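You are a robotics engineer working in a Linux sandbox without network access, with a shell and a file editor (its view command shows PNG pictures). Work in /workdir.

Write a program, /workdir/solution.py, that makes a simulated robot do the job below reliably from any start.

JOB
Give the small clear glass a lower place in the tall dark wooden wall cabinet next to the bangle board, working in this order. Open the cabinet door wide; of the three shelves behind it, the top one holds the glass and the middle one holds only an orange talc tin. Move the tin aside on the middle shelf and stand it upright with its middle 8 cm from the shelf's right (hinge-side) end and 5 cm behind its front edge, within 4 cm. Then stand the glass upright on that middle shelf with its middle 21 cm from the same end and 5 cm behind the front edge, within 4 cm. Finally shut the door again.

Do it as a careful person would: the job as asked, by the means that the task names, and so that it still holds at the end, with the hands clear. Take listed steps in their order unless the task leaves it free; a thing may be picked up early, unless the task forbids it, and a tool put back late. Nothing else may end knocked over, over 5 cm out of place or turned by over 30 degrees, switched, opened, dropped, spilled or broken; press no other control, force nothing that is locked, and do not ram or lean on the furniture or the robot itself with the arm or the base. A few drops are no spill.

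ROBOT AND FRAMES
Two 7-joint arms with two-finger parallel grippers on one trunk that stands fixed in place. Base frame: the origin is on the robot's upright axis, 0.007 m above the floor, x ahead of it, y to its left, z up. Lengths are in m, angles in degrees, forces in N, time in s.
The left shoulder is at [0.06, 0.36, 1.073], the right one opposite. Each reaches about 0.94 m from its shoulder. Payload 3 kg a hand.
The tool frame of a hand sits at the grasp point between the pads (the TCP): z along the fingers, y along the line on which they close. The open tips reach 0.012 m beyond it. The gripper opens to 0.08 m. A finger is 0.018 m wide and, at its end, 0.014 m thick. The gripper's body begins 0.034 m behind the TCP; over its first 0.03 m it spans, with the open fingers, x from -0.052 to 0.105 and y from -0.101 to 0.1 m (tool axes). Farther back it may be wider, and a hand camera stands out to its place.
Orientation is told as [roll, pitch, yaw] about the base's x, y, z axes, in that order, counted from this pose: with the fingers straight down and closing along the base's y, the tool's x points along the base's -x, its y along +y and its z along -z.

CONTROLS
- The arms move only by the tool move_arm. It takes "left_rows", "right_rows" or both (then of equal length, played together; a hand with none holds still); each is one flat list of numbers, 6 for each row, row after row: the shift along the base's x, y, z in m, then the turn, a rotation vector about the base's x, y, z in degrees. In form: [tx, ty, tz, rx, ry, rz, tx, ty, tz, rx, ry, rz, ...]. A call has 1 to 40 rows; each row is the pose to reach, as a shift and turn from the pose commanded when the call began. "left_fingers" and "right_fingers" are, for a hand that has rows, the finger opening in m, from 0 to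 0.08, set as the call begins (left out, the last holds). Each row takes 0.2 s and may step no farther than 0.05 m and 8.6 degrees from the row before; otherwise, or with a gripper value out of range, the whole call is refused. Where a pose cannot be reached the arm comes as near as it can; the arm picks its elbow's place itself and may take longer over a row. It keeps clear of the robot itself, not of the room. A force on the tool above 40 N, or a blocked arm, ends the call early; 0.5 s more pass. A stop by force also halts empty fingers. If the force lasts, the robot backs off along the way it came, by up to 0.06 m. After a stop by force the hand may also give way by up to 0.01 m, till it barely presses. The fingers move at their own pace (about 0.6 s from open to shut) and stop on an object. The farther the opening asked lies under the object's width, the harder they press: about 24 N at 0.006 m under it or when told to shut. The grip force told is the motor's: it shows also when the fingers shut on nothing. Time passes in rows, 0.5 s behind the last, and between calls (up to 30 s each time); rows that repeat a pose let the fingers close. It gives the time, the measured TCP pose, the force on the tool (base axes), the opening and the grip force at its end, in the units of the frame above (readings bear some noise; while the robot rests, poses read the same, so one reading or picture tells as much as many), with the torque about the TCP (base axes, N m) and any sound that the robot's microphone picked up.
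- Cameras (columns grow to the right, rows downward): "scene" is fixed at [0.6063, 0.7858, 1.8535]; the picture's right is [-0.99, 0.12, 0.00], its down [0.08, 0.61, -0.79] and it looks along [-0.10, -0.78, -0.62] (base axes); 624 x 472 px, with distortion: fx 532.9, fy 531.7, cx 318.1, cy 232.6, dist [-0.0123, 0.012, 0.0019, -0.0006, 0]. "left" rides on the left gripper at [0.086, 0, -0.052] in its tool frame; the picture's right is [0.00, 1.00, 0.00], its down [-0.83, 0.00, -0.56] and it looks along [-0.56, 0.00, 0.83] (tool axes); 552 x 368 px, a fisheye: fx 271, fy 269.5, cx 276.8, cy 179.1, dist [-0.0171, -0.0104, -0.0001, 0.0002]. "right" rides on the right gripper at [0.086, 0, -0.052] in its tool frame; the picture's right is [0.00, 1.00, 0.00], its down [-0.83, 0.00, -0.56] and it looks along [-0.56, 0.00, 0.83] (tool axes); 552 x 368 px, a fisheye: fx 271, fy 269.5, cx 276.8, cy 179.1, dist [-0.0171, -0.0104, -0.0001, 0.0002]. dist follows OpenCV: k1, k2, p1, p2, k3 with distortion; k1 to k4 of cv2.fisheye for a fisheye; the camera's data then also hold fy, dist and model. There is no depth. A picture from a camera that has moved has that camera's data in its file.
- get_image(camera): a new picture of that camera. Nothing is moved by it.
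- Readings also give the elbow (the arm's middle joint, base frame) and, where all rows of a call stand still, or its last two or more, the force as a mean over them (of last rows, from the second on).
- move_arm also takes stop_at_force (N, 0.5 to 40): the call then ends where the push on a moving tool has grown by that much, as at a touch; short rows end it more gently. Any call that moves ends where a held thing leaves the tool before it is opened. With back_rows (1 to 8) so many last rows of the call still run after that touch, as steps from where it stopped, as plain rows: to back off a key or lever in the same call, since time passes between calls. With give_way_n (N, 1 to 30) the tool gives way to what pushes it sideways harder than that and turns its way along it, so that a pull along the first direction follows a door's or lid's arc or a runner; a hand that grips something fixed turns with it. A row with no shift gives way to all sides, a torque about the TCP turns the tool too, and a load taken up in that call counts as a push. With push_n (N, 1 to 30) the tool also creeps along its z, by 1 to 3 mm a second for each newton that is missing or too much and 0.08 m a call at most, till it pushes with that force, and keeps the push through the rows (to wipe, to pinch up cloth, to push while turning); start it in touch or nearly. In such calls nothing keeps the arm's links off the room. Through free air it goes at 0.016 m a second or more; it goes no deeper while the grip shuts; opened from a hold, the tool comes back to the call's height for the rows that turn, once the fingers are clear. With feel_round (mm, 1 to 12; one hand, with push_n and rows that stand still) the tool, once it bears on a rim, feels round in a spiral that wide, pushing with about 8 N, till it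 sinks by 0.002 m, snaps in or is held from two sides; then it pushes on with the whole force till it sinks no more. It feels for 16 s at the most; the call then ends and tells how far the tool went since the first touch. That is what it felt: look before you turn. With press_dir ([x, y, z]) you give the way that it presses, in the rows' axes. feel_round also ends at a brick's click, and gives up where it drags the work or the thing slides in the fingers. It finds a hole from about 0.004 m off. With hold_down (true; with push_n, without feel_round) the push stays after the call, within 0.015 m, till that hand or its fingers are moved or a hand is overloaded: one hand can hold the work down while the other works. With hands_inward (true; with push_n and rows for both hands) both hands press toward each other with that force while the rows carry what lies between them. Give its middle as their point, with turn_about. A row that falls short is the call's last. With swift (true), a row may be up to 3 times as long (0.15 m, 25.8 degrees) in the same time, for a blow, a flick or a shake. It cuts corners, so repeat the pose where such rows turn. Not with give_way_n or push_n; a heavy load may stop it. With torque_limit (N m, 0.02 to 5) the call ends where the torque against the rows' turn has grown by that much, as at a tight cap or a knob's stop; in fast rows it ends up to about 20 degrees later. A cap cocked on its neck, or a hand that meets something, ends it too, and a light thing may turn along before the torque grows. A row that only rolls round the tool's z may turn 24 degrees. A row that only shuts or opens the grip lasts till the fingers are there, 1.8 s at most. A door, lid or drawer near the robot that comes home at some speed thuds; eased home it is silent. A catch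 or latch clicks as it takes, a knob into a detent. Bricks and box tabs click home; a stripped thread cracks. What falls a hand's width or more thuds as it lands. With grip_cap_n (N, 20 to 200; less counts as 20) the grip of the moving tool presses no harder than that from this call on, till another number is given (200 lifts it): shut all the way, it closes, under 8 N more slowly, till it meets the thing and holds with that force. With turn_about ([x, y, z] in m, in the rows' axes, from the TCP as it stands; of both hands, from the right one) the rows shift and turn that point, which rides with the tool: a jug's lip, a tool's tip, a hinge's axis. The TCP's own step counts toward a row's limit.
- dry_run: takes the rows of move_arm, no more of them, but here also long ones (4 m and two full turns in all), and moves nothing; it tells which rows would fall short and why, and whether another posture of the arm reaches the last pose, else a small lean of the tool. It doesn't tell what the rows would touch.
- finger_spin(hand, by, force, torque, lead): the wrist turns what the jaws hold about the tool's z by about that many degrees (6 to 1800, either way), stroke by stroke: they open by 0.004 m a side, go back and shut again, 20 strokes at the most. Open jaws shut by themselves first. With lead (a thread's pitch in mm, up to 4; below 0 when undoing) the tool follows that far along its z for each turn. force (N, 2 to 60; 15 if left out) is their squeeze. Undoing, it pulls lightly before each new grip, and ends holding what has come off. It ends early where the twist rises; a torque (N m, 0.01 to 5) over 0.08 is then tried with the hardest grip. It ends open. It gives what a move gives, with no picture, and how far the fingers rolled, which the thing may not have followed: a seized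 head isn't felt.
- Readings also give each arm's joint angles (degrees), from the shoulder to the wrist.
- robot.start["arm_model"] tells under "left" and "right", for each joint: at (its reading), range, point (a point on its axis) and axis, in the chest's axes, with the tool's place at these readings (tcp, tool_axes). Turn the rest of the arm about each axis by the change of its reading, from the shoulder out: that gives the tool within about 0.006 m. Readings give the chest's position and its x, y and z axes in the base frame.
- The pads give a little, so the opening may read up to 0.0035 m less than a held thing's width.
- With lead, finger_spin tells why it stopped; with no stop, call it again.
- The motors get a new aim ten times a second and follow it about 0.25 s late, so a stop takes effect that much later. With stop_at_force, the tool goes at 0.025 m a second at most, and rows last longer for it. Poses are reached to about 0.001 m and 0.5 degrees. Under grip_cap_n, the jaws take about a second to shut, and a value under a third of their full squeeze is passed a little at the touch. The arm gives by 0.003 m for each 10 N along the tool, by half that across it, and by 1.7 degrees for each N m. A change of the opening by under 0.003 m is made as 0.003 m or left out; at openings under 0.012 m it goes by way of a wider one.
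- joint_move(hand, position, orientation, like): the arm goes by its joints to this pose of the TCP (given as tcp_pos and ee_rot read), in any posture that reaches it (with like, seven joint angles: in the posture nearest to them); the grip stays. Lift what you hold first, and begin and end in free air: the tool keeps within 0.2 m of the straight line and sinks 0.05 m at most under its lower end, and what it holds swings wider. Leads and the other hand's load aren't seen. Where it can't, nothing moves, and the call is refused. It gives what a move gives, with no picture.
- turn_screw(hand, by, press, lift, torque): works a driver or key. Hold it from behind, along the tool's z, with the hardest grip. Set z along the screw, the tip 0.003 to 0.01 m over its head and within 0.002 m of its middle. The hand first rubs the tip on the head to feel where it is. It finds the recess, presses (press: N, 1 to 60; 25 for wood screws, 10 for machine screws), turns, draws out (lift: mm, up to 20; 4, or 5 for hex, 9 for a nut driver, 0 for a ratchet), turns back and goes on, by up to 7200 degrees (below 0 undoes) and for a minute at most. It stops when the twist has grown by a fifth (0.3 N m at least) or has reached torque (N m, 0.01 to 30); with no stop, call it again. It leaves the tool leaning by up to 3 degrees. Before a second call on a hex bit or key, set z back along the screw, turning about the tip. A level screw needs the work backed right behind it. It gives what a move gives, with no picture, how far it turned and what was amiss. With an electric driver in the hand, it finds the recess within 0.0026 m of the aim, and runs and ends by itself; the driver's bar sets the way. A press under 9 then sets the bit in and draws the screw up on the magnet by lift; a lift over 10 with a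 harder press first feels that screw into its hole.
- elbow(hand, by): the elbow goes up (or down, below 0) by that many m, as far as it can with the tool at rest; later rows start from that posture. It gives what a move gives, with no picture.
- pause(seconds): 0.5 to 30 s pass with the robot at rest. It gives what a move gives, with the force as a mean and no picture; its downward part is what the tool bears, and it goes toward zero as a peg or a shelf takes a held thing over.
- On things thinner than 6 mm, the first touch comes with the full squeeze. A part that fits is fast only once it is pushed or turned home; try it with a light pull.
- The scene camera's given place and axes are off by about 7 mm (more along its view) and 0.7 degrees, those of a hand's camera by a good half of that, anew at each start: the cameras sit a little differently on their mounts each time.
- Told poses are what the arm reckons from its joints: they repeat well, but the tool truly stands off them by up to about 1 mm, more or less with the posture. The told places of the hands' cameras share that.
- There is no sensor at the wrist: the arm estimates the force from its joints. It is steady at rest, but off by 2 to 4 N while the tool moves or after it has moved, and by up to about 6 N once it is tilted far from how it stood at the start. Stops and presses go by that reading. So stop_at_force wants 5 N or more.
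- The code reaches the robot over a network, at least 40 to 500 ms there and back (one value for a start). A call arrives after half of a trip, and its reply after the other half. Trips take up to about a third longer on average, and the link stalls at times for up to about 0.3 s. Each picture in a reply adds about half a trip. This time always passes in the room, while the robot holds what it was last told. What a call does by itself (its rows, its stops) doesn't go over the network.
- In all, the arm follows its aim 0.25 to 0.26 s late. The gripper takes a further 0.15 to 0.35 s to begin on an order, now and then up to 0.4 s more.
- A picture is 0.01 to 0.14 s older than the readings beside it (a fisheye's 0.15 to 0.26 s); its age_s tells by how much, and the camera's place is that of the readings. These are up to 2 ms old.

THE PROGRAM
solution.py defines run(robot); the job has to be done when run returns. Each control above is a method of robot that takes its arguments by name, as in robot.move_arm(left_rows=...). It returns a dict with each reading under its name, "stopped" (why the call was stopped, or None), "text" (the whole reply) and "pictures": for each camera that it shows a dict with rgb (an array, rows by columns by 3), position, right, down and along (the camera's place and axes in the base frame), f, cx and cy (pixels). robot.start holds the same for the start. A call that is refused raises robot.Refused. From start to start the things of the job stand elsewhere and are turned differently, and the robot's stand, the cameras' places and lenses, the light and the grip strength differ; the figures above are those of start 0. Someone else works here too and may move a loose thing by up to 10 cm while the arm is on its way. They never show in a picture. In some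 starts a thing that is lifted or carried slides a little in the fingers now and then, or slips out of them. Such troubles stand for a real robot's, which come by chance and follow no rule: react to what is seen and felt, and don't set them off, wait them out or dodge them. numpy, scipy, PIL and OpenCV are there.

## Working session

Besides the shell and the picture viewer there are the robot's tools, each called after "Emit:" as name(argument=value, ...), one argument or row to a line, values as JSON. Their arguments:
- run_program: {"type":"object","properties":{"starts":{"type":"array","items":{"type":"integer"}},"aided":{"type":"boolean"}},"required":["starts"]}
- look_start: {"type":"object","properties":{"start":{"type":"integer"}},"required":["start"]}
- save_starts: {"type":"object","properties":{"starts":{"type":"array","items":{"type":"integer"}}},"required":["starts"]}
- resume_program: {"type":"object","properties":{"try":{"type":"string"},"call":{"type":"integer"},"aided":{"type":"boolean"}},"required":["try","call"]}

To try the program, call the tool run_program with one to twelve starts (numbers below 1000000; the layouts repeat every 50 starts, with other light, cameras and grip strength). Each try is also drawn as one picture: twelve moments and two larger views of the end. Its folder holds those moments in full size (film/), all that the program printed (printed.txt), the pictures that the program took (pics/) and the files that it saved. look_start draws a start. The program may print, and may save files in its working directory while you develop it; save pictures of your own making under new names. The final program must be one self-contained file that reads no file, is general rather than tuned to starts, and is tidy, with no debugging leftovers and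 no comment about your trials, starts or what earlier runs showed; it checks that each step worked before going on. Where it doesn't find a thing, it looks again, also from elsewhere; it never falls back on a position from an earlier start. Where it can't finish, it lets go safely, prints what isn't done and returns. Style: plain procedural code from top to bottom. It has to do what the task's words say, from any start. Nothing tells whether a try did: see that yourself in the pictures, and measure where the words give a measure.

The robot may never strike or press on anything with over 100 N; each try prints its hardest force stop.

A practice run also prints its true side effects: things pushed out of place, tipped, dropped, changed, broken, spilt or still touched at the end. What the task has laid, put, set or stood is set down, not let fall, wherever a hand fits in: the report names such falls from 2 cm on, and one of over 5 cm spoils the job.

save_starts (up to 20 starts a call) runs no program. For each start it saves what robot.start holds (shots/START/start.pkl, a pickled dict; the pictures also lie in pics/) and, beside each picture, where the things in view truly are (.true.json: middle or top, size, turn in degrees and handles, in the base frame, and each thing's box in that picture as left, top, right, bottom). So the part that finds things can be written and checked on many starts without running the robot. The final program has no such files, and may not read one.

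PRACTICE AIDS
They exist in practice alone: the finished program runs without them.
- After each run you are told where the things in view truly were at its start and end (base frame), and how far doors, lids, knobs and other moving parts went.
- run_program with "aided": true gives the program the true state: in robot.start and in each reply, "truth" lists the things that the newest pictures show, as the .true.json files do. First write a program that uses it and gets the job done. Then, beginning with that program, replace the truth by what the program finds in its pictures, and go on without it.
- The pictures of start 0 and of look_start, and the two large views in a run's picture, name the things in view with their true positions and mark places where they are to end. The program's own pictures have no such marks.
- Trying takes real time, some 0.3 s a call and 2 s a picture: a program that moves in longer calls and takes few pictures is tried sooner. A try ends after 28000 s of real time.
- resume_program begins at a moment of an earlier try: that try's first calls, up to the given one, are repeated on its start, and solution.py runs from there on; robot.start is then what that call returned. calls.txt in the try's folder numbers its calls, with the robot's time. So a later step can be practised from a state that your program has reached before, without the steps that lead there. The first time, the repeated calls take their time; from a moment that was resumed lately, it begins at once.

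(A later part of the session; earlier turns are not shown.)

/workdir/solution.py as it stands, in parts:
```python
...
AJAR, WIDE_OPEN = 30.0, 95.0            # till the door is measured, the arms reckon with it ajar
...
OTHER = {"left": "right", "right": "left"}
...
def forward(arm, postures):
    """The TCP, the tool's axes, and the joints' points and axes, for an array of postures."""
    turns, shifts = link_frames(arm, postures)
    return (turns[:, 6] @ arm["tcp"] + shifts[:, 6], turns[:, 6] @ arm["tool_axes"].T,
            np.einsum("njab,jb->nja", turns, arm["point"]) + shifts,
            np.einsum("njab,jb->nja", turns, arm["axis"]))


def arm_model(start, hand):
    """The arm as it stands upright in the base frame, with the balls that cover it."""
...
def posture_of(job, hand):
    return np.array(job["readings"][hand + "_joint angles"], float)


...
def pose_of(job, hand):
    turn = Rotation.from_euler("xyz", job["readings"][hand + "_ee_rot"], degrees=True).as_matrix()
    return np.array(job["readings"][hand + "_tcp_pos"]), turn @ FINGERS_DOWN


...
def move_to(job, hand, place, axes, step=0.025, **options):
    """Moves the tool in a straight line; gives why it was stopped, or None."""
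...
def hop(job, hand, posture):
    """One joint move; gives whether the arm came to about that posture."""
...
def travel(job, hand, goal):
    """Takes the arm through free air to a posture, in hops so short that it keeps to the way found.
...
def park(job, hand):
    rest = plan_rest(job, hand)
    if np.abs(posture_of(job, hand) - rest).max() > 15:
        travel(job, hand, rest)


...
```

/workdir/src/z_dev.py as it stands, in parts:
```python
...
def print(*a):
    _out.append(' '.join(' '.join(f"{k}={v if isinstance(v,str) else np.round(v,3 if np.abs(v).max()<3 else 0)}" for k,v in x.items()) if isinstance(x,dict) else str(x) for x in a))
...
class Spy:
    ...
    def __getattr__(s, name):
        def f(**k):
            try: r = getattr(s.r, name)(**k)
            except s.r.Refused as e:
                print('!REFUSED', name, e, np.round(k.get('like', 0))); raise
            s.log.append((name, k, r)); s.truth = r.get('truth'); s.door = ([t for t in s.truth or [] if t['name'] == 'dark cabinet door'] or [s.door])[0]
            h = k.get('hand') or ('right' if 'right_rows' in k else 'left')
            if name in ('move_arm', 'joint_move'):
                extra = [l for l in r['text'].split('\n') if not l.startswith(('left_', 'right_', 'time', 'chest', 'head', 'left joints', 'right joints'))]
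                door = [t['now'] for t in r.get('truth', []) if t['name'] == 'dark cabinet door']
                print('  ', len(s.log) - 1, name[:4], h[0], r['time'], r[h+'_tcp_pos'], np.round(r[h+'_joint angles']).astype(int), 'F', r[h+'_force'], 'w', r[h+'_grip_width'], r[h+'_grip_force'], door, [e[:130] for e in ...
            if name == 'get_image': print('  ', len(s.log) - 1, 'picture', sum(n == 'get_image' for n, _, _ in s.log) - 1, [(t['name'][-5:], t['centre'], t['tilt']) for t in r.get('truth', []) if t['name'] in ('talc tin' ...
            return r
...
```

Emit:
run_program(
  starts=[1,2,5,6],
  aided=true,
)

```text
start 1: the program ran to its end; ended at 359 s after 244 calls; force stops 0; side effects: none; picture: runs/017_start1/film.png
truly, at the start (base frame, m): dark cabinet door middle [0.615, 0.177, 1.12], turned to 20.5 degrees (shut 0.0, open 110.0); talc tin middle [0.778, 0.195, 1.02], turned 20.0 degrees; dark cabinet middle shelf top [0.805, 0.203, 0.958], turned -85.0 degrees; blending glass middle [0.757, 0.118, 1.358], turned -85.0 degrees; bangle middle [0.901, -0.441, 1.283], turned -85.0 degrees; bangle middle [0.901, -0.441, 1.453], turned -85.0 degrees; bangle middle [0.935, -0.438, 1.283], turned -85.0 degrees; bangle middle [0.876, -0.162, 1.453], turned -85.0 degrees; bangle middle [0.911, -0.159, 1.283], turned -85.0 degrees; bangle middle [0.935, -0.438, 1.453], turned -85.0 degrees; earring card middle [0.943, -0.438, 1.135], turned -85.0 degrees; bangle middle [0.911, -0.159, 1.453], turned -85.0 degrees; glass cleaner trigger middle [0.881, -0.473, 1.038], turned to -0.0 degrees (shut 0.0, open 20.0); bangle middle [0.948, -0.578, 1.283], turned -85.0 degrees; turntable switch middle [0.612, -0.256, 0.884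], slid to -0.0 (shut 0.0, open 0.002); earring card middle [0.919, -0.159, 1.135], turned -85.0 degrees
truly, at the end (base frame, m): dark cabinet door middle [0.691, 0.193, 1.12], turned to -0.0 degrees (shut 0.0, open 110.0); earring card middle [0.639, 0.529, 1.52], turned -85.0 degrees; soap box middle [0.739, 0.257, 1.725], turned -83.0 degrees; soap box middle [0.732, 0.354, 1.725], turned -82.0 degrees; necklace card middle [0.639, 0.529, 1.25], turned -85.0 degrees; soap box middle [0.785, 0.261, 1.74], turned -73.0 degrees; talc tin middle [0.756, 0.18, 1.783], turned -85.0 degrees; talc tin middle [0.763, 0.115, 1.783], turned -84.0 degrees; talc tin middle [0.814, 0.185, 1.783], turned -89.0 degrees; talc tin middle [0.763, 0.052, 1.783], turned -84.0 degrees
truly, parts that move: dark cabinet door turns from 0 (shut) to 110 (open) degrees: 20.5 at the start, -0 to 95.1 on the way, -0 at the end; glass cleaner trigger turns from 0 (shut) to 20 (open) degrees: -0 at the start, -0 to -0 on the way, -0 at the end; turntable switch slides from 0 (shut) to 2 (open) mm: -0 at the start, -0 to -0 on the way, -0 at the end; turntable plate turns from 0 (shut) to 360 (open) degrees: -0 at the start, -0 to -0 on the way, -0 at the end
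 moved [ 60. -10.   5.  91. -68. 120. -52.]
!REFUSED joint_move it found no way there; nothing moved [ 60. -10.   5.  91. -68. 120. -52.]
!REFUSED joint_move it found no way there; nothing moved [ 60. -10.   5.  91. -68. 120. -52.]
!REFUSED joint_move it found no way there; nothing moved [ 60. -10.   5.  91. -68. 120. -52.]
!REFUSED joint_move it found no way there; nothing moved [ 51. -10.  13.  90. -67. 120. -48.]
!REFUSED joint_move it found no way there; nothing moved [ 51. -10.  13.  90. -67. 120. -48.]
!REFUSED joint_move it found no way there; nothing moved [ 51. -10.  13.  90. -67. 120. -48.]
!REFUSED joint_move it found no way there; nothing moved [ 51. -10.  13.  90. -67. 120. -48.]
!REFUSED joint_move it found no way there; nothing moved [ 61.  -9.   4.  91. -68. 121. -48.]
!REFUSED joint_move it found no way there; nothing moved [ 61.  -9.   4.  91. -68. 121. -48.]
!REFUSED joint_move it found no way there; nothing moved [ 61.  -9.   4.  91. -68. 121. -48.]
!REFUSED joint_move it found no way there; nothing moved [ 61.  -9.   4.  91. -68. 121. -48.]
!survey [6, 4, 0, 0] [ 0.7  0.2 -8.   0.1] [ 3.156   2.5094  6.3867 -0.1814  0.5289  0.0716]
!door 20.399999999999995 0.9 0.11 true 20.5
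!swing from=20.0 to=95.0 flip=0.694 pitch=28.0 skew0=26.0 skew1=15.0 skew2=6.0 hand=right posture=[ 83.  26. -20.  95.  90.  -8. -75.] slack=2.116 merit=20.0
!swing from=20.0 to=95.0 flip=0.886 pitch=27.0 skew0=27.0 skew1=18.0 skew2=21.0 hand=right posture=[ 84.  27. -21.  91. 106.  -7. -92.] slack=2.042 merit=21.0
!swung 95.01105680948712 true 95.1
!survey [6, 7, 3, 2] [0.8 0.2 0.6 0.1] [ 3.1718  2.131   6.0378 -0.2429  0.5257  0.1055]
!carry tin [0.101  0.2156 0.95  ] pitch=23.0 take=0.192 slant=-0.271 put=-43.0 out=-2.453 down=10.0 out x=-0.08 out y=-0.01 down y=0.244 hand=left posture=[ 118.  -28.  -96.  129. -129.   45.  -61.] slack=1.999 merit=12.0
!carry glass [0.0674 0.1412 1.32  ] pitch=15.0 take=3.0 slant=-13.0 put=2.283 out=3.0 down=7.0 out x=-0.08 out y=0.031 down y=0.198 hand=left posture=[ 23. -12.   2. 112. -77.  33. -95.] slack=0.861 merit=11.0
!swing from=95.0 to=0.0 flip=0.946 pitch=36.0 skew0=17.0 skew1=23.0 skew2=19.0 hand=right posture=[  54.  -45.  -38.  150.   30.   72. -102.] slack=2.065 merit=20.0
!landed right [ 42.  18. -16.  14.  52.  86. -13.] [ 42.4   3.7  -4.3  37.9  40.2  76.8 -18.2]
!door -0.20000000000000018 0.93 0.16 true -0.0
!swung 0.0 true -0.0
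Done: the tin and the glass stand on the middle shelf, and the door is shut.
cpu 44

start 2: the program ran to its end; ended at 525 s after 279 calls; force stops 0; side effects: none; picture: runs/017_start2/film.png
truly, at the start (base frame, m): dark cabinet door middle [0.715, 0.095, 1.111], turned to 9.3 degrees (shut 0.0, open 110.0); talc tin middle [0.803, 0.093, 1.011], turned 169.0 degrees; blending glass middle [0.809, 0.014, 1.348], turned -91.0 degrees
truly, at the end (base frame, m): dark cabinet door middle [0.751, 0.096, 1.111], turned to -0.0 degrees (shut 0.0, open 110.0); earring card middle [0.734, 0.435, 1.511], turned -91.0 degrees; necklace card middle [0.734, 0.435, 1.241], turned -91.0 degrees; talc tin middle [0.814, 0.011, 1.773], turned -90.0 degrees
truly, parts that move: dark cabinet door turns from 0 (shut) to 110 (open) degrees: 9.3 at the start, -0 to 95.1 on the way, -0 at the end; turntable switch slides from 0 (shut) to 2 (open) mm: -0 at the start, -0 to -0 on the way, -0 at the end; turntable plate turns from 0 (shut) to 360 (open) degrees: -0 at the start, -0 to -0 on the way, -0 at the end
t found no way there; nothing moved [ 60.  -2.   2.  82. -68. 112. -52.]
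!REFUSED joint_move it found no way there; nothing moved [ 57.   0.   4.  81. -69. 114. -50.]
!REFUSED joint_move it found no way there; nothing moved [ 57.   0.   4.  81. -69. 114. -50.]
!REFUSED joint_move it found no way there; nothing moved [ 57.   0.   4.  81. -69. 114. -50.]
!REFUSED joint_move it found no way there; nothing moved [ 57.   0.   4.  81. -69. 114. -50.]
!landed left [  3.  -2.  50.  74. -64.  79. -42.] [ 21.3  -1.5  31.6  74.3 -65.   79.1 -41.7]
!landed left [ -88.   67.  145.  125.  -57.   34. -115.] [ -96.5   62.2  146.1  126.4  -45.1   27.4 -121.4]
!survey [6, 4, 0, 0] [-0.7  1.1  2.   0.1] [ 2.224  -0.1396 -0.8756 -0.0339  0.0487 -0.2937]
!door 9.199999999999998 0.91 0.12 true 9.3
!swing from=9.0 to=95.0 flip=0.868 pitch=35.0 skew0=23.0 skew1=24.0 skew2=-7.0 hand=right posture=[ 91.  41. -52.  90.  36.  11.  -1.] slack=2.089 merit=20.0
!swing from=9.0 to=95.0 flip=1.0 pitch=37.0 skew0=23.0 skew1=20.0 skew2=-3.0 hand=right posture=[ 90.  41. -52.  90.  33.  13.   1.] slack=2.0 merit=21.0
!swung 95.01826027407229 true 95.1
!survey [6, 7, 3, 2] [-0.3  0.5  0.9 -0.1] [ 0.9788 -2.9981 -1.6741 -0.1853  0.1435 -0.279 ]
!carry tin [0.0657 0.2188 0.95  ] pitch=22.0 take=-22.0 slant=0.203 put=-44.0 out=20.0 down=-33.0 out x=-0.052 out y=0.015 down y=0.235 hand=left posture=[ -58.   61.   82.  118. -146.   30.  -89.] slack=2.359 merit=12.0
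!carry glass [0.0694 0.1409 1.32  ] pitch=14.0 take=4.0 slant=-6.0 put=10.0 out=-27.0 down=-6.0 out x=-0.041 out y=-0.005 down y=0.26 hand=left posture=[-36.  15.  77.  94. -92.  45. -94.] slack=0.798 merit=10.0
!swing from=95.0 to=0.0 flip=0.955 pitch=33.0 skew0=-0.666 skew1=-20.0 skew2=19.0 hand=right posture=[  -7.  -45.    1.  158.   56.   85. -115.] slack=2.296 merit=20.0
!swing from=95.0 to=0.0 flip=0.792 pitch=33.0 skew0=0.296 skew1=-3.0 skew2=23.0 hand=right posture=[  -5.  -44.   -1.  158.   55.   85. -115.] slack=2.28 merit=21.0
!swing from=95.0 to=0.0 flip=0.812 pitch=31.0 skew0=3.0 skew1=0.579 skew2=14.0 hand=right posture=[  -8.  -41.    1.  156.   56.   89. -119.] slack=2.421 merit=21.0
!landed right [-77. -70.  79.  88.  35.  44.  30.] [-75.6 -60.7  85.   89.5  20.2  39.7  37.8]
!landed right [-87. -56.  64. 102.  34.  54.  19.] [-80.5 -45.9  66.  102.7  18.9  49.3  28.1]
!door -0.20000000000000018 0.91 0.15 true -0.0
!swung 0.0 true -0.0
Done: the tin and the glass stand on the middle shelf, and the door is shut.
cpu 69

start 5: the program ran to its end; ended at 435 s after 286 calls; force stops 0; side effects: none; picture: runs/017_start5/film.png
truly, at the start (base frame, m): dark cabinet door middle [0.724, 0.057, 1.103], turned to 13.9 degrees (shut 0.0, open 110.0); talc tin middle [0.833, 0.056, 1.003], turned -92.0 degrees; blending glass middle [0.82, -0.024, 1.341], turned -92.0 degrees
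truly, at the end (base frame, m): dark cabinet door middle [0.778, 0.058, 1.103], turned to -0.0 degrees (shut 0.0, open 110.0); earring card middle [0.766, 0.398, 1.503], turned -92.0 degrees; necklace card middle [0.766, 0.398, 1.233], turned -92.0 degrees; talc tin middle [0.839, -0.028, 1.766], turned -91.0 degrees; talc tin middle [0.831, -0.091, 1.766], turned -91.0 degrees
truly, parts that move: dark cabinet door turns from 0 (shut) to 110 (open) degrees: 13.9 at the start, -0 to 95.6 on the way, -0 at the end; turntable switch slides from 0 (shut) to 2 (open) mm: -0 at the start, -0 to -0 on the way, -0 at the end; turntable plate turns from 0 (shut) to 360 (open) degrees: -0 at the start, -0 to -0 on the way, -0 at the end
]
!REFUSED joint_move it found no way there; nothing moved [ 47.  -1.  15.  83. -69. 110. -52.]
!REFUSED joint_move it found no way there; nothing moved [ 47.  -1.  15.  83. -69. 110. -52.]
!REFUSED joint_move it found no way there; nothing moved [ 47.  -1.  15.  83. -69. 110. -52.]
!REFUSED joint_move it found no way there; nothing moved [ 58.   5.   2.  76. -67. 111. -48.]
!REFUSED joint_move it found no way there; nothing moved [ 58.   5.   2.  76. -67. 111. -48.]
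!REFUSED joint_move it found no way there; nothing moved [ 58.   5.   2.  76. -67. 111. -48.]
!REFUSED joint_move it found no way there; nothing moved [ 58.   5.   2.  76. -67. 111. -48.]
!landed left [ 17.  -1.  35.  77. -46. 110. -32.] [ 39.3  -0.6  13.6  76.9 -46.  110.  -31.4]
!survey [6, 4, 0, 0] [-2.3 -0.2  9.  -0.1] [ 0.4456  8.7644  3.6851 -0.1441 -0.1377  0.0174]
!landed left [ 74.  35. -42.  26. -25. 114.  78.] [ 70.6  32.9 -28.8  26.6 -34.9 114.9  79.8]
!door 13.599999999999996 0.87 0.09 true 13.9
!swing from=14.0 to=95.0 flip=0.982 pitch=36.0 skew0=22.0 skew1=14.0 skew2=10.0 hand=right posture=[ 87.  31. -46.  99.  34.   7.  -9.] slack=2.035 merit=20.0
!swing from=14.0 to=95.0 flip=0.834 pitch=37.0 skew0=22.0 skew1=19.0 skew2=1.317 hand=right posture=[ 86.  30. -44. 100.  28.   7.  -4.] slack=2.009 merit=21.0
!swung 94.98483363624037 true 95.5
!survey [6, 7, 3, 2] [-1.6 -0.6  1.1 -0.1] [-0.4219  4.8446  3.1452 -0.3705 -0.0725  0.0226]
!carry tin [0.069  0.2203 0.95  ] pitch=21.0 take=-20.0 slant=0.256 put=-44.0 out=1.144 down=-35.0 out x=-0.035 out y=0.012 down y=0.172 hand=left posture=[ -48.   61.   78.  111. -148.   31.  -86.] slack=2.288 merit=12.0
!carry tin [0.0689 0.2203 0.95  ] pitch=21.0 take=-17.0 slant=0.037 put=-42.0 out=-16.0 down=-26.0 out x=-0.05 out y=0.039 down y=0.195 hand=left posture=[ -46.   55.   76.  111. -146.   32.  -80.] slack=2.042 merit=12.0
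!carry glass [0.0568 0.1403 1.32  ] pitch=14.0 take=4.0 slant=-2.862 put=1.56 out=0.93 down=-2.622 out x=-0.066 out y=-0.003 down y=0.199 hand=left posture=[ 20.  11.  16.  88. -81.  38. -95.] slack=0.836 merit=10.0
!swing from=95.0 to=0.0 flip=0.64 pitch=36.0 skew0=5.0 skew1=23.0 skew2=23.0 hand=right posture=[  30.  -45.  -33.  154.   33.   71. -105.] slack=2.067 merit=20.0
!landed left [ 36.   1.  -7.  62. -30.  91.  46.] [ 24.    1.4   5.2  61.9 -30.6  91.1  46.6]
!door -0.20000000000000018 0.9 0.15 true -0.0
!swung 0.0 true -0.0
Done: the tin and the glass stand on the middle shelf, and the door is shut.
cpu 50

start 6: the program ran to its end; ended at 392 s after 278 calls; force stops 0; side effects: none; picture: runs/017_start6/film.png
truly, at the start (base frame, m): dark cabinet door middle [0.723, 0.134, 1.117], turned to 0.0 degrees (shut 0.0, open 110.0); bangle middle [0.916, -0.506, 1.28], turned -86.0 degrees; bangle middle [0.898, -0.226, 1.45], turned -86.0 degrees; bangle middle [0.933, -0.224, 1.28], turned -86.0 degrees; bangle middle [0.942, -0.364, 1.45], turned -86.0 degrees; bangle middle [0.951, -0.504, 1.28], turned -86.0 degrees; bangle middle [0.933, -0.224, 1.45], turned -86.0 degrees; earring card middle [0.941, -0.224, 1.132], turned -86.0 degrees; turntable switch middle [0.632, -0.313, 0.881], slid to -0.0 (shut 0.0, open 0.002); turntable plate middle [0.74, -0.306, 0.895], turned to -0.0 degrees (shut 0.0, open 360.0); earring card middle [0.959, -0.503, 1.132], turned -86.0 degrees
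truly, at the end (base frame, m): dark cabinet door middle [0.723, 0.134, 1.117], turned to -0.0 degrees (shut 0.0, open 110.0); earring card middle [0.679, 0.471, 1.517], turned -86.0 degrees; necklace card middle [0.679, 0.471, 1.247], turned -86.0 degrees
truly, parts that move: dark cabinet door turns from 0 (shut) to 110 (open) degrees: 0 at the start, 0 to 95 on the way, -0 at the end; turntable switch slides from 0 (shut) to 2 (open) mm: -0 at the start, -0 to -0 on the way, -0 at the end; turntable plate turns from 0 (shut) to 360 (open) degrees: -0 at the start, -0 to -0 on the way, -0 at the end
15. -56.]
!REFUSED joint_move it found no way there; nothing moved [ 55.  -5.  10.  86. -71. 115. -56.]
!REFUSED joint_move it found no way there; nothing moved [ 55.  -5.  10.  86. -71. 115. -56.]
!REFUSED joint_move it found no way there; nothing moved [ 30.  -5.  33.  87. -69. 114. -51.]
!REFUSED joint_move it found no way there; nothing moved [ 30.  -5.  33.  87. -69. 114. -51.]
!REFUSED joint_move it found no way there; nothing moved [ 30.  -5.  33.  87. -69. 114. -51.]
!REFUSED joint_move it found no way there; nothing moved [ 30.  -5.  33.  87. -69. 114. -51.]
!REFUSED joint_move it found no way there; nothing moved [ 51.  -5.  14.  89. -71. 115. -52.]
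!REFUSED joint_move it found no way there; nothing moved [ 51.  -5.  14.  89. -71. 115. -52.]
!REFUSED joint_move it found no way there; nothing moved [ 51.  -5.  14.  89. -71. 115. -52.]
!REFUSED joint_move it found no way there; nothing moved [ 51.  -5.  14.  89. -71. 115. -52.]
!landed left [-114.   80.  139.  132.  -46.   65. -125.] [-138.9   61.1  142.9  134.7  -15.2   50.5 -147.1]
!survey [6, 6, 0, 0] [-1.  -0.3 -5.  -0.1] [-0.9876  1.43   -3.2977  0.0261  0.0383 -0.0965]
!door -0.20000000000000018 0.94 0.11 true 0.0
!swing from=0.0 to=95.0 flip=0.679 pitch=36.0 skew0=20.0 skew1=21.0 skew2=23.0 hand=right posture=[ 88.  55. -59.  72.  32.  24.  18.] slack=2.036 merit=20.0
!swing from=0.0 to=95.0 flip=0.957 pitch=36.0 skew0=20.0 skew1=29.0 skew2=-13.0 hand=right posture=[ 87.  54. -58.  72.  29.  24.  19.] slack=2.021 merit=21.0
!swung 95.06664808156526 true 95.0
!survey [6, 9, 3, 2] [-0.8 -0.3  1.1 -0.1] [-0.9816  0.7818 -3.6661 -0.0228  0.0288 -0.0452]
!carry tin [0.1021 0.2169 0.95  ] pitch=21.0 take=14.0 slant=-1.367 put=-43.0 out=-42.0 down=-20.0 out x=-0.045 out y=0.02 down y=0.211 hand=left posture=[ -32.   37.   71.  116. -119.   69.  -63.] slack=2.06 merit=12.0
!carry glass [0.0693 0.1402 1.32  ] pitch=14.0 take=2.379 slant=-14.0 put=1.265 out=-10.0 down=2.264 out x=-0.035 out y=-0.01 down y=0.181 hand=left posture=[-101.    5.  132.  103.  -83.   37.  -92.] slack=0.858 merit=11.0
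!swing from=95.0 to=0.0 flip=0.892 pitch=37.0 skew0=-1.966 skew1=2.056 skew2=19.0 hand=right posture=[  -5.  -45.    2.  156.   53.   86. -113.] slack=2.016 merit=20.0
!REFUSED joint_move it found no way there; nothing moved [ 17. -39.  77. 167. -65.  73. -73.]
!door -0.20000000000000018 0.94 0.17 true -0.0
!swung 0.0 true -0.0
Done: the tin and the glass stand on the middle shelf, and the door is shut.
cpu 46
```

```bash
cd /workdir && cut -c1-200 runs/017_start1/dev.txt | uniq -c | cut -c6- | head -90; grep -h 'see\|replay' runs/017_start*/dev.txt | cut -c1-100 | awk '{printf "%s%s", $0, NR%2?" | ":"\n"}' | head -60
```

```text
 1    1 move r 1.2 [0.5531, -0.3896, 1.3059] [ 2 -9 -4 94 -1 95 -3] F [0.8, 0.0, 2.1] w 0.08 0.1 [20.5] 
 1    2 move r 4.0 [0.2997, -0.3896, 1.42] [  1 -40  -3 101  -2 119  -3] F [1.8, 0.0, 1.4] w 0.08 0.1 [20.5] 
 1    4 picture 0 [('c tin', [0.778, 0.195, 1.02], 0), ('glass', [0.757, 0.118, 1.358], 0)]
 1    6 picture 1 [('c tin', [0.778, 0.195, 1.02], 0), ('glass', [0.757, 0.118, 1.358], 0)]
 1 !rough [-8.6 -3.8 -8.  -0.1] 0.79
 1    7 join r 9.8 [0.2785, -0.5013, 1.5229] [ -4 -41 -15  88  -1 110  -1] F [0.8, 1.3, 0.3] w 0.08 0.0 [20.5] 
 1    8 join r 11.0 [0.1823, -0.6125, 1.6195] [-10 -42 -25  74   0 101   0] F [1.5, 0.3, -0.2] w 0.08 0.1 [20.5] 
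 1    9 join l 12.7 [0.3466, 0.1613, 1.4972] [ 35  -9  10  60 -21 134   7] F [1.5, 0.3, -1.7] w 0.08 0.1 [20.5] 
 1    10 join l 14.3 [0.385, 0.146, 1.4697] [ 49 -10   6  76 -45 126 -24] F [0.0, 0.4, 0.9] w 0.08 0.1 [20.5] 
 1 !REFUSED joint_move it found no way there; nothing moved [ 65. -11.   1.  91. -68. 119. -54.]
 3 !REFUSED joint_move it found no way there; nothing moved [ 63. -11.   2.  91. -68. 119. -54.]
 4 !REFUSED joint_move it found no way there; nothing moved [ 60. -10.   5.  91. -68. 120. -52.]
 4 !REFUSED joint_move it found no way there; nothing moved [ 51. -10.  13.  90. -67. 120. -48.]
 4 !REFUSED joint_move it found no way there; nothing moved [ 61.  -9.   4.  91. -68. 121. -48.]
 1    12 picture 2 [('c tin', [0.778, 0.195, 1.02], 0), ('glass', [0.757, 0.118, 1.358], 0)]
 1    13 join l 19.5 [0.3085, -0.052, 1.414] [ 41 -11  21  82 -12  99 -12] F [-0.3, 0.5, -0.4] w 0.08 0.0 [20.5] 
 1    14 join l 21.1 [0.1777, -0.197, 1.4224] [ 34 -13  34  89  20  72  -1] F [1.6, -1.0, -3.0] w 0.08 0.0 [20.5] 
 1    15 join l 23.1 [0.3386, -0.0541, 1.4615] [ 19 -21  23  91  26  80  15] F [2.6, -1.4, -2.2] w 0.08 0.0 [20.5] 
 1    16 join l 24.3 [0.4062, 0.1295, 1.5037] [  4 -29  10  93  31  88  31] F [1.8, -1.4, -4.4] w 0.08 0.1 [20.5] 
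 1    17 join l 25.6 [0.3773, 0.3027, 1.5396] [-12 -38  -1  95  37  97  47] F [0.4, -1.6, -2.4] w 0.08 0.0 [20.5] 
 1    18 join l 27.5 [0.275, 0.4258, 1.563] [-25 -46 -13  97  42 105  63] F [-0.4, -0.3, -1.8] w 0.08 0.1 [20.5] 
 1    19 join l 29.6 [0.3316, 0.4078, 1.5444] [-39 -46  -7 110  64 100  77] F [1.0, 0.7, -1.7] w 0.08 0.1 [20.5] 
 1    20 join l 30.9 [0.3789, 0.4357, 1.5238] [-46 -46  -4 123  84  93  92] F [1.1, 1.4, -1.3] w 0.08 0.1 [20.5] 
 1    22 picture 3 [('c tin', [0.778, 0.195, 1.02], 0), ('glass', [0.757, 0.118, 1.358], 0)]
 1    23 join l 33.4 [0.3751, 0.5102, 1.5193] [-44 -35 -12 118  86 102  93] F [-1.2, 0.6, -0.7] w 0.08 0.1 [20.5] 
 1    24 join l 34.5 [0.3694, 0.584, 1.4992] [-41 -24 -21 113  88 111  94] F [-0.9, -0.1, -1.4] w 0.08 0.0 [20.5] 
 1    26 picture 4 [('c tin', [0.778, 0.195, 1.02], 0), ('glass', [0.757, 0.118, 1.358], 0)]
 1    27 join l 37.7 [0.3699, 0.5245, 1.4886] [-26 -29 -25 108  68 109  56] F [-0.5, -0.5, -1.6] w 0.08 0.0 [20.5] 
 1    28 join l 39.4 [0.3555, 0.5039, 1.4788] [ -8 -34 -31 103  48 106  19] F [0.7, -0.5, -1.5] w 0.08 0.1 [20.5] 
 1    29 join l 41.1 [0.3445, 0.5205, 1.4742] [  8 -39 -36  97  29 104 -19] F [0.0, -1.0, -3.5] w 0.08 0.0 [20.5] 
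 1    30 join l 42.8 [0.3494, 0.5628, 1.4703] [ 24 -43 -41  92   9 102 -56] F [-0.6, -1.3, -1.3] w 0.08 0.2 [20.5] 
 1    32 picture 5 [('c tin', [0.778, 0.195, 1.02], 0), ('glass', [0.757, 0.118, 1.358], 0)]
 1    33 join l 45.5 [0.3262, 0.4696, 1.505] [  4 -44 -21  98  15  99 -46] F [-1.3, -0.3, -2.3] w 0.08 0.1 [20.5] 
 1    34 join l 46.9 [0.3477, 0.3776, 1.4912] [-16 -45  -2 103  23  96 -36] F [0.1, 0.9, -0.1] w 0.08 0.1 [20.5] 
 1    36 picture 6 [('c tin', [0.778, 0.195, 1.02], 0), ('glass', [0.757, 0.118, 1.358], 0)]
 1    37 join l 49.9 [0.3831, 0.2635, 1.478] [-14 -38  16  96   9  98  -2] F [0.5, 0.6, -1.3] w 0.08 0.1 [20.5] 
 1    38 join l 51.5 [0.3862, 0.1466, 1.4669] [-11 -31  33  88  -4 100  32] F [-0.1, 1.0, 0.4] w 0.08 0.1 [20.5] 
 1    39 join l 53.1 [0.3519, 0.0349, 1.4637] [-10 -25  52  81 -17 102  65] F [0.5, -0.1, -0.4] w 0.08 0.0 [20.5] 
 1    41 picture 7 [('c tin', [0.778, 0.195, 1.02], 0), ('glass', [0.757, 0.118, 1.358], 0)]
 1 !survey [6, 4, 0, 0] [ 0.7  0.2 -8.   0.1] [ 3.156   2.5094  6.3867 -0.1814  0.5289  0.0716]
 1    42 join l 55.9 [0.3673, 0.0589, 1.4963] [  2 -15  47  72 -27 110  71] F [-1.4, 0.6, 0.0] w 0.08 0.0 [20.5] 
 1    43 join l 57.0 [0.3971, 0.0718, 1.5051] [ 14  -4  42  63 -39 117  77] F [-1.6, -0.9, -1.5] w 0.08 0.0 [20.5] 
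 1    44 join l 58.2 [0.4276, 0.0656, 1.4939] [ 19   7  46  54 -52 126  84] F [0.3, 1.1, 1.5] w 0.08 0.1 [20.5] 
 1    45 join l 59.6 [0.4438, 0.0426, 1.4684] [ 39  16  30  45 -60 132  89] F [-0.2, -0.7, -0.4] w 0.08 0.0 [20.5] 
 1    47 picture 8 [('c tin', [0.778, 0.195, 1.02], 0), ('glass', [0.757, 0.118, 1.358], 0), ('c tin', [0.763, 0.052, 1.783], 0)]
 1    48 join l 62.1 [0.4074, 0.0354, 1.4924] [ 48   8  21  55 -58 127  86] F [1.0, -0.2, 1.9] w 0.08 0.1 [20.5] 
 1    49 join l 63.2 [0.3821, 0.0462, 1.5085] [ 47  -1  22  64 -57 122  83] F [-0.3, 1.8, 0.2] w 0.08 0.1 [20.5] 
 1    50 join l 64.4 [0.372, 0.07, 1.5123] [ 62  -9   5  74 -54 117  80] F [-0.5, 0.8, 1.6] w 0.08 0.1 [20.5] 
 1    51 join l 65.5 [0.377, 0.0994, 1.5009] [ 69 -17  -3  83 -51 111  77] F [-0.7, 0.5, 1.2] w 0.08 0.1 [20.5] 
 1    52 join l 66.6 [0.3931, 0.125, 1.4683] [ 77 -25 -13  93 -48 105  74] F [-0.3, 1.0, 1.0] w 0.08 0.0 [20.5] 
 1    54 picture 9 [('c tin', [0.778, 0.195, 1.02], 0), ('glass', [0.757, 0.118, 1.358], 0)]
 1 !door 20.399999999999995 0.9 0.11 true 20.5
 1 swing from=20.0 to=95.0 flip=0.694 pitch=28.0 skew0=26.0 skew1=15.0 skew2=6.0 hand=right posture=[ 83.  26. -20.  95.  90.  -8. -75.] slack=2.116 merit=20.0
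 1 !swing from=20.0 to=95.0 flip=0.694 pitch=28.0 skew0=26.0 skew1=15.0 skew2=6.0 hand=right posture=[ 83.  26. -20.  95.  90.  -8. -75.] slack=2.116 merit=20.0
 1    55 join l 78.3 [0.433, 0.2505, 1.4887] [ 55 -28 -13  90 -37 103  57] F [0.6, -0.6, 1.7] w 0.08 0.0 [20.5] 
 1    56 join l 80.3 [0.4269, 0.3744, 1.5144] [ 38 -31 -16  86 -27 102  43] F [0.4, 0.1, -0.5] w 0.08 0.0 [20.5] 
 1    57 join l 81.7 [0.3783, 0.4861, 1.5451] [ 22 -35 -19  82 -18 102  28] F [0.7, 0.7, -0.2] w 0.08 0.1 [20.5] 
 1    58 join l 82.9 [0.293, 0.5686, 1.5803] [  8 -39 -22  79 -10 101  15] F [-0.8, -0.1, 0.0] w 0.08 0.1 [20.5] 
 1    59 join l 84.2 [0.1824, 0.6121, 1.6192] [-10 -42 -25  75   0 100   0] F [-0.1, 0.4, -0.2] w 0.08 0.1 [20.5] 
 1    60 move r 86.3 [0.1819, -0.6124, 1.6194] [-10 -42 -25  75   0 100   0] F [1.2, 0.8, 0.6] w 0.0359 0.2 [20.5] 
 1    61 join r 87.8 [0.2276, -0.484, 1.8021] [  3 -36 -14  59   4  78   2] F [0.0, 1.7, -0.2] w 0.0359 0.1 [20.5] 
 1    62 join r 89.3 [0.1351, -0.3601, 1.9397] [ 16 -31  -4  44   7  55   4] F [0.5, 3.5, -0.6] w 0.0359 0.1 [20.5] 
 1    63 join r 90.6 [-0.0319, -0.3622, 2.0004] [ 30 -26   6  29  10  32   6] F [1.3, 6.7, -0.4] w 0.0359 0.0 [20.5] 
 1    64 join r 92.1 [-0.1239, -0.5137, 1.9795] [ 44 -20  18  14  12   8   9] F [2.6, 7.4, 0.3] w 0.0359 0.2 [20.5] 
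 1    65 join r 94.3 [0.1525, -0.2308, 1.9994] [ 53  -9   8  34  33   4 -13] F [1.4, 7.4, 1.4] w 0.0359 0.1 [20.5] 
 1    66 join r 96.4 [0.3637, 0.0673, 1.8206] [ 56   3   7  55  50   0 -33] F [0.6, 4.4, 0.3] w 0.0359 0.0 [20.5] 
 1    67 join r 97.8 [0.4642, 0.2634, 1.4924] [ 70  14  -6  75  69  -5 -54] F [-0.1, 4.3, -0.3] w 0.0359 0.1 [20.5] 
 1    68 join r 99.2 [0.4732, 0.2744, 1.1312] [ 80  26 -16  94  94  -9 -81] F [-0.9, 3.8, 1.8] w 0.0359 0.0 [20.5] 
 1 replay [-0.8537]
 1 swing from=20.0 to=95.0 flip=0.886 pitch=27.0 skew0=27.0 skew1=18.0 skew2=21.0 hand=right posture=[ 84.  27. -21.  91. 106.  -7. -92.] slack=2.042 merit=21.0
 1 !swing from=20.0 to=95.0 flip=0.886 pitch=27.0 skew0=27.0 skew1=18.0 skew2=21.0 hand=right posture=[ 84.  27. -21.  91. 106.  -7. -92.] slack=2.042 merit=21.0
 1    69 move r 108.8 [0.4731, 0.2746, 1.1294] [ 81  26 -17  94  90  -9 -77] F [-1.1, 1.9, 0.5] w 0.0359 0.0 [20.5] 
 1    70 join r 110.0 [0.4738, 0.2741, 1.1287] [ 85  27 -23  92 105  -6 -90] F [0.5, 1.2, -1.3] w 0.0359 0.1 [20.5] 
 1 replay [2.04]
 1    71 move r 112.8 [0.501, 0.3092, 1.1063] [ 81  35 -21  85  89  -5 -72] F [-0.7, 2.0, 0.5] w 0.0359 0.1 [20.5] 
 1    72 move r 115.0 [0.5003, 0.31, 1.1063] [ 81  35 -21  85  89  -5 -72] F [-1.8, 4.4, 1.1] w 0.0119 42.2 [20.5] 
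 1    73 move r 117.7 [0.4201, 0.2477, 1.1068] [  91   17  -28  104  127    5 -120] F [-2.4, 5.4, 0.7] w 0.0119 42.4 [35.5] 
 1    74 move r 120.3 [0.3588, 0.1673, 1.1069] [  92   -3  -28  127  120   13 -128] F [-1.0, 3.6, 4.7] w 0.0119 41.8 [50.4] 
 1    75 move r 122.9 [0.3203, 0.0736, 1.107] [  89  -24  -30  147   93   20 -119] F [-0.5, 4.4, 6.1] w 0.0119 41.8 [65.3] 
 1    76 move r 125.5 [0.3076, -0.0264, 1.1067] [  75  -40  -34  159   60   39 -107] F [-0.2, 3.5, 5.2] w 0.0119 41.8 [80.2] 
 1    77 move r 128.1 [0.3207, -0.1265, 1.1068] [  64  -43  -46  155   37   68 -110] F [-0.2, 3.1, 3.1] w 0.0119 42.5 [95.1] 
 1    78 move r 129.7 [0.3207, -0.1265, 1.1068] [  64  -43  -46  155   37   68 -110] F [0.3, 3.3, 2.0] w 0.0359 0.0 [95.1] 
 1    79 move r 131.1 [0.3446, -0.1648, 1.1285] [  62  -43  -49  150   33   75 -109] F [-0.2, 3.8, -0.7] w 0.0359 0.1 [95.1] 
 1 !swung 95.01105680948712 true 95.1
 1    80 join r 132.6 [0.4358, -0.3019, 1.2489] [ 43 -43 -43 131  25  81 -82] F [-0.7, 2.2, 1.5] w 0.0359 0.1 [95.1] 
 1    81 join r 134.0 [0.4295, -0.4557, 1.3801] [ 26 -42 -37 112  16  87 -54] F [-0.6, 1.0, -0.5] w 0.0359 0.1 [95.1] 
 1    82 join r 135.5 [0.3338, -0.5728, 1.5085] [  7 -42 -31  94   9  94 -27] F [0.4, 1.2, 0.0] w 0.0359 0.0 [95.1] 
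 1    83 join r 137.7 [0.1833, -0.6127, 1.6189] [-11 -41 -25  75   1 100  -1] F [0.9, -0.8, 1.6] w 0.0359 0.1 [95.1] 
 1    84 join l 139.9 [0.3831, 0.4769, 1.5352] [  1 -38 -13  92   0  90   0] F [0.4, -0.1, -1.6] w 0.08 0.1 [95.1] 
 1    85 join l 142.0 [0.4684, 0.2765, 1.3959] [ 13 -33  -1 110   0  79   2] F [-0.8, -1.8, -3.0] w 0.08 0.0 [95.1] 
replay [-0.8537] | replay [2.04]
see tin [0.101  0.2156 0.95  ] 1.0 0.61 [1.7 1.8 1.1] | replay [2.008]
see tin [0.0995 0.2153 0.95  ] 1.0 0.53 [0.2 1.4 1.1] | see tin [0.0989 0.2155 0.95  ] 1.0 0.42 [-0.5  1.5  1.1]
see tin [0.0986 0.2156 0.95  ] 1.0 0.46 [-0.7  1.6  1.1] | see tin [0.0842 0.0886 0.95  ] 1.0 0.73 [1.  0.8 1.1]
see can [0.0588 0.2441 1.32  ] 1.0 1.0 [-12.9  -3.4   0.6] | see can [0.058  0.3145 1.32  ] 1.0 0.86 [-12.8  -6.5   0.6]
see glass [0.0674 0.1412 1.32  ] 1.0 0.76 [-4.4  1.7  0.6] | replay [0.8613]
see glass [0.0672 0.1408 1.32  ] 1.0 0.78 [-4.5  1.3  0.6] | see glass [0.0694 0.1406 1.32  ] 1.0 0.76 [-2.3  1.3  0.6]
see glass [0.0696 0.1401 1.32  ] 1.0 0.74 [-2.   0.9  0.6] | see tin [0.0844 0.0884 0.95  ] 1.0 0.74 [1.2 0.6 1.1]
see glass [0.0782 0.2194 0.95  ] 1.0 0.7 [-3.4 -0.4  0.6] | replay [2.0654]
replay [-0.6585] | replay [2.0004]
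see tin [0.0657 0.2188 0.95  ] 1.0 0.6 [0.6 0.9 0.4] | replay [2.312]
see tin [0.0652 0.2192 0.95  ] 1.0 0.45 [0.2 1.3 0.4] | see tin [0.0649 0.2192 0.95  ] 1.0 0.4 [-0.2  1.4  0.4]
see tin [0.0643 0.2196 0.95  ] 1.0 0.36 [-0.7  1.7  0.4] | see tin [0.0817 0.0884 0.95  ] 1.0 0.71 [-0.9  0.3  0.4]
see can [0.0588 0.2446 1.32  ] 0.99 1.0 [-13.8  -1.1   0.9] | see can [0.0583 0.315  1.32  ] 1.0 0.87 [-12.9  -4.7   0.9]
see glass [0.0694 0.1409 1.32  ] 1.0 0.76 [-3.2  2.   0.9] | replay [0.7981]
see glass [0.0672 0.1403 1.32  ] 1.0 0.75 [-5.3  1.4  0.9] | see glass [0.0693 0.14   1.32  ] 1.0 0.77 [-3.3  1.1  0.9]
see glass [0.0695 0.1399 1.32  ] 1.0 0.8 [-3.1  1.   0.9] | see tin [0.0815 0.0884 0.95  ] 1.0 0.71 [-1.1  0.3  0.4]
see glass [0.082  0.2205 0.95  ] 1.0 0.97 [-4.1  0.3  0.9] | replay [-0.4634]
replay [-0.5122] | replay [2.4206]
replay [-0.6829] | replay [2.0089]
see tin [0.069  0.2203 0.95  ] 1.0 0.57 [-0.7  0.   1.6] | replay [-0.4]
see tin [0.0689 0.2203 0.95  ] 1.0 0.59 [-0.7  0.1  1.6] | replay [2.0418]
see tin [0.0695 0.22   0.95  ] 1.0 0.59 [-0.2 -0.3  1.6] | see tin [0.0693 0.2202 0.95  ] 1.0 0.44 [-0.4 -0.1  1.6]
see tin [0.0691 0.2206 0.95  ] 1.0 0.46 [-0.6  0.3  1.6] | see tin [0.081  0.0892 0.95  ] 1.0 0.73 [-1.4 -0.4  1.6]
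see can [0.0466 0.2443 1.32  ] 1.0 1.0 [-13.2  -2.2   1.1] | see can [0.046  0.3151 1.32  ] 1.0 0.85 [-12.2  -5.4   1.1]
see glass [0.0568 0.1403 1.32  ] 1.0 0.78 [-2.8  0.5  1.1] | replay [0.8356]
see glass [0.0584 0.1399 1.32  ] 1.0 0.87 [-1.2  0.   1.1] | see glass [0.057  0.1402 1.32  ] 1.0 0.86 [-2.6  0.4  1.1]
see glass [0.057  0.1399 1.32  ] 1.0 0.68 [-2.6  0.1  1.1] | see tin [0.081 0.089 0.95 ] 1.0 0.71 [-1.4 -0.6  1.6]
see glass [0.0794 0.22   0.95  ] 1.0 0.71 [-5.3 -0.7  1.1] | replay [2.0666]
replay [-0.6098] | replay [2.0209]
see tin [0.1021 0.2169 0.95  ] 1.0 0.71 [0.1 0.4 1.6] | replay [2.019]
see tin [0.1016 0.2165 0.95  ] 1.0 0.54 [-0.3 -0.1  1.6] | see tin [0.101  0.2159 0.95  ] 1.0 0.44 [-0.9 -0.7  1.6]
see tin [0.101  0.2162 0.95  ] 1.0 0.4 [-0.9 -0.4  1.6] | see tin [0.0832 0.0886 0.95  ] 1.0 0.74 [ 0.9 -0.8  1.6]
see can [0.0586 0.3144 1.32  ] 1.0 1.0 [-13.1  -7.    1.1] | see can [0.0612 0.244  1.32  ] 1.0 0.86 [-12.3  -3.1   1.1]
see glass [0.0693 0.1402 1.32  ] 1.0 0.78 [-4.   0.8  1.1] | replay [0.8584]
see glass [0.0692 0.14   1.32  ] 1.0 0.74 [-4.1  0.6  1.1] | see glass [0.0695 0.1398 1.32  ] 1.0 0.79 [-3.7  0.4  1.1]
see glass [0.0696 0.1394 1.32  ] 1.0 0.77 [-3.7  0.   1.1] | see tin [0.0834 0.0888 0.95  ] 1.0 0.74 [ 1.2 -0.7  1.6]
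see glass [0.0816 0.2196 0.95  ] 1.0 0.76 [-4.5 -1.2  1.1] | replay [2.0158]
```

```bash
cd /workdir && head -14 runs/017_start1/calls.txt | cut -c1-250; cat > /tmp/p.py <<'E'
def run(robot):
    job = {"robot": robot, "readings": dict(robot.start), "random": np.random.default_rng(0),
           "arms": {hand: arm_model(robot.start, hand) for hand in OTHER},
           "cabinet": np.array([.7,-.03,0,4.9]), "door": AJAR, "standing": {}, "views": [], "mount": np.zeros(6)}
    job["aims"] = {hand: pose_of(job, hand) for hand in OTHER}
    park(job,'right')
    A=np.array([49,-10,6,76,-45,126,-24.]); B=np.array([65,-11,1,91,-68,119,-54.])
    travel(job,'left',A)
    def t(q,tag):
        q0=posture_of(job,'left'); ok=hop(job,'left',q); print('!',tag,q0.round(),q.round(),ok,posture_of(job,'left').round(),job['readings']['left_ee_rot'])
    for s in (.25,.5,.75,1): t(A+s*(B-A),s)
    P,R,_,_=forward(job['arms']['left'],B[None])
    print('!mv',move_to(job,'left',P[0],R[0]),posture_of(job,'left'),job['readings']['left_ee_rot'],pose_of(job,'left')[0]-P[0],job['readings']['text'][-200:])
    t(B,'B'); t(posture_of(job,'left'),'same')
    for j in range(7):
        for d in (-12,12): t(B+d*np.eye(7)[j],(j+1,d))
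E
cat src/[a-e]_*.py /tmp/p.py src/z_dev.py | sed "s/'!REFUSED'/'REFUSED'/" > solution.py
```

```text
1 1.2 s move_arm
2 4.0 s move_arm
3 5.1 s pause
4 5.2 s get_image
5 6.4 s pause
6 6.5 s get_image
7 9.8 s joint_move
8 11.0 s joint_move
9 12.7 s joint_move
10 14.3 s joint_move
11 17.6 s pause
12 17.7 s get_image
13 19.5 s joint_move
14 21.1 s joint_move
```

Emit:
run_program(
  starts=[1],
  aided=true,
)

```text
start 1: the program ran to its end; ended at 34 s after 27 calls; force stops 0; side effects: none; picture: runs/018_start1/film.png
truly, at the start (base frame, m): dark cabinet door middle [0.615, 0.177, 1.12], turned to 20.5 degrees (shut 0.0, open 110.0); talc tin middle [0.778, 0.195, 1.02], turned 20.0 degrees; dark cabinet middle shelf top [0.805, 0.203, 0.958], turned -85.0 degrees; blending glass middle [0.757, 0.118, 1.358], turned -85.0 degrees; bangle middle [0.901, -0.441, 1.283], turned -85.0 degrees; bangle middle [0.901, -0.441, 1.453], turned -85.0 degrees; bangle middle [0.935, -0.438, 1.283], turned -85.0 degrees; bangle middle [0.876, -0.162, 1.453], turned -85.0 degrees; bangle middle [0.911, -0.159, 1.283], turned -85.0 degrees; bangle middle [0.935, -0.438, 1.453], turned -85.0 degrees; earring card middle [0.943, -0.438, 1.135], turned -85.0 degrees; bangle middle [0.911, -0.159, 1.453], turned -85.0 degrees; glass cleaner trigger middle [0.881, -0.473, 1.038], turned to -0.0 degrees (shut 0.0, open 20.0); bangle middle [0.948, -0.578, 1.283], turned -85.0 degrees; turntable switch middle [0.612, -0.256, 0.884], slid to -0.0 (shut 0.0, open 0.002); earring card middle [0.919, -0.159, 1.135], turned -85.0 degrees
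truly, at the end (base frame, m): dark cabinet door middle [0.615, 0.177, 1.12], turned to 20.5 degrees (shut 0.0, open 110.0); talc tin middle [0.778, 0.195, 1.02], turned 20.0 degrees; dark cabinet middle shelf top [0.805, 0.203, 0.958], turned -85.0 degrees; blending glass middle [0.757, 0.118, 1.358], turned -85.0 degrees; body spray can middle [0.748, 0.225, 1.413], turned -82.0 degrees; body spray can middle [0.741, 0.298, 1.413], turned -86.0 degrees
truly, parts that move: dark cabinet door turns from 0 (shut) to 110 (open) degrees: 20.5 at the start, 20.5 to 20.5 on the way, 20.5 at the end; glass cleaner trigger turns from 0 (shut) to 20 (open) degrees: -0 at the start, -0 to -0 on the way, -0 at the end; turntable switch slides from 0 (shut) to 2 (open) mm: -0 at the start, -0 to -0 on the way, -0 at the end
oints allow a turn about the tool's z of: [150.0, -170.0]
chest position: [0.0, -0.0001, 1.073]
chest axes: [[1.0, 0.0, 0.0], [0.0, 1.0, 0.0], [0.0, 0.0, 1.0]]
! B [ 58. -11.   7.  91. -67. 118. -54.] [ 65. -11.   1.  91. -68. 119. -54.] True [ 58. -11.   7.  91. -67. 118. -54.] [52.0, 49.1, -68.9]
! same [ 58. -11.   7.  91. -67. 118. -54.] [ 58. -11.   7.  91. -67. 118. -54.] True [ 58. -11.   7.  91. -67. 118. -54.] [52.0, 49.1, -69.0]
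! (1, -12) [ 58. -11.   7.  91. -67. 118. -54.] [ 53. -11.   1.  91. -68. 119. -54.] True [ 52. -11.   2.  91. -68. 119. -54.] [51.9, 49.1, -57.2]
! (1, 12) [ 52. -11.   2.  91. -68. 119. -54.] [ 77. -11.   1.  91. -68. 119. -54.] True [ 74. -11.   4.  91. -68. 119. -54.] [52.2, 49.2, -80.9]
! (2, -12) [ 74. -11.   4.  91. -68. 119. -54.] [ 65. -23.   1.  91. -68. 119. -54.] True [ 67. -23.  -0.  91. -69. 120. -54.] [53.0, 37.2, -68.4]
! (2, 12) [ 67. -23.  -0.  91. -69. 120. -54.] [ 65.   1.   1.  91. -68. 119. -54.] True [ 64.   1.   2.  91. -68. 119. -54.] [50.1, 61.0, -70.5]
! (3, -12) [ 64.   1.   2.  91. -68. 119. -54.] [ 65. -11. -11.  91. -68. 119. -54.] True [ 61. -11.  -8.  91. -67. 118. -54.] [48.4, 49.1, -60.0]
! (3, 12) [ 61. -11.  -8.  91. -67. 118. -54.] [ 65. -11.  13.  91. -68. 119. -54.] True [ 65. -11.  13.  91. -68. 119. -54.] [55.2, 49.2, -78.4]
! (4, -12) [ 65. -11.  13.  91. -68. 119. -54.] [ 65. -11.   1.  79. -68. 119. -54.] True [ 58. -11.   6.  79. -67. 118. -54.] [53.0, 37.0, -68.7]
! (4, 12) [ 58. -11.   6.  79. -67. 118. -54.] [ 65. -11.   1. 103. -68. 119. -54.] True [ 62. -11.   4. 103. -68. 119. -54.] [51.3, 61.1, -69.7]
! (5, -12) [ 62. -11.   4. 103. -68. 119. -54.] [ 65. -11.   1.  91. -80. 119. -54.] True [ 59. -11.   6.  91. -79. 118. -54.] [69.6, 47.7, -53.6]
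! (5, 12) [ 59. -11.   6.  91. -79. 118. -54.] [ 65. -11.   1.  91. -56. 119. -54.] True [ 60. -11.   5.  91. -55. 119. -54.] [34.5, 47.0, -84.1]
! (6, -12) [ 60. -11.   5.  91. -55. 119. -54.] [ 65. -11.   1.  91. -68. 107. -54.] True [ 60. -11.   5.  90. -67. 107. -54.] [55.1, 45.0, -77.6]
! (6, 12) [ 60. -11.   5.  90. -67. 107. -54.] [ 65. -11.   1.  91. -68. 131. -54.] True [ 62. -11.   4.  91. -68. 130. -54.] [49.1, 53.4, -60.7]
! (7, -12) [ 62. -11.   4.  91. -68. 130. -54.] [ 65. -11.   1.  91. -68. 119. -66.] True [ 63. -11.   3.  91. -67. 119. -66.] [40.4, 57.6, -83.3]
! (7, 12) [ 63. -11.   3.  91. -67. 119. -66.] [ 65. -11.   1.  91. -68. 119. -42.] True [ 61. -11.   4.  91. -67. 118. -42.] [58.6, 38.9, -59.6]
cpu 0
```

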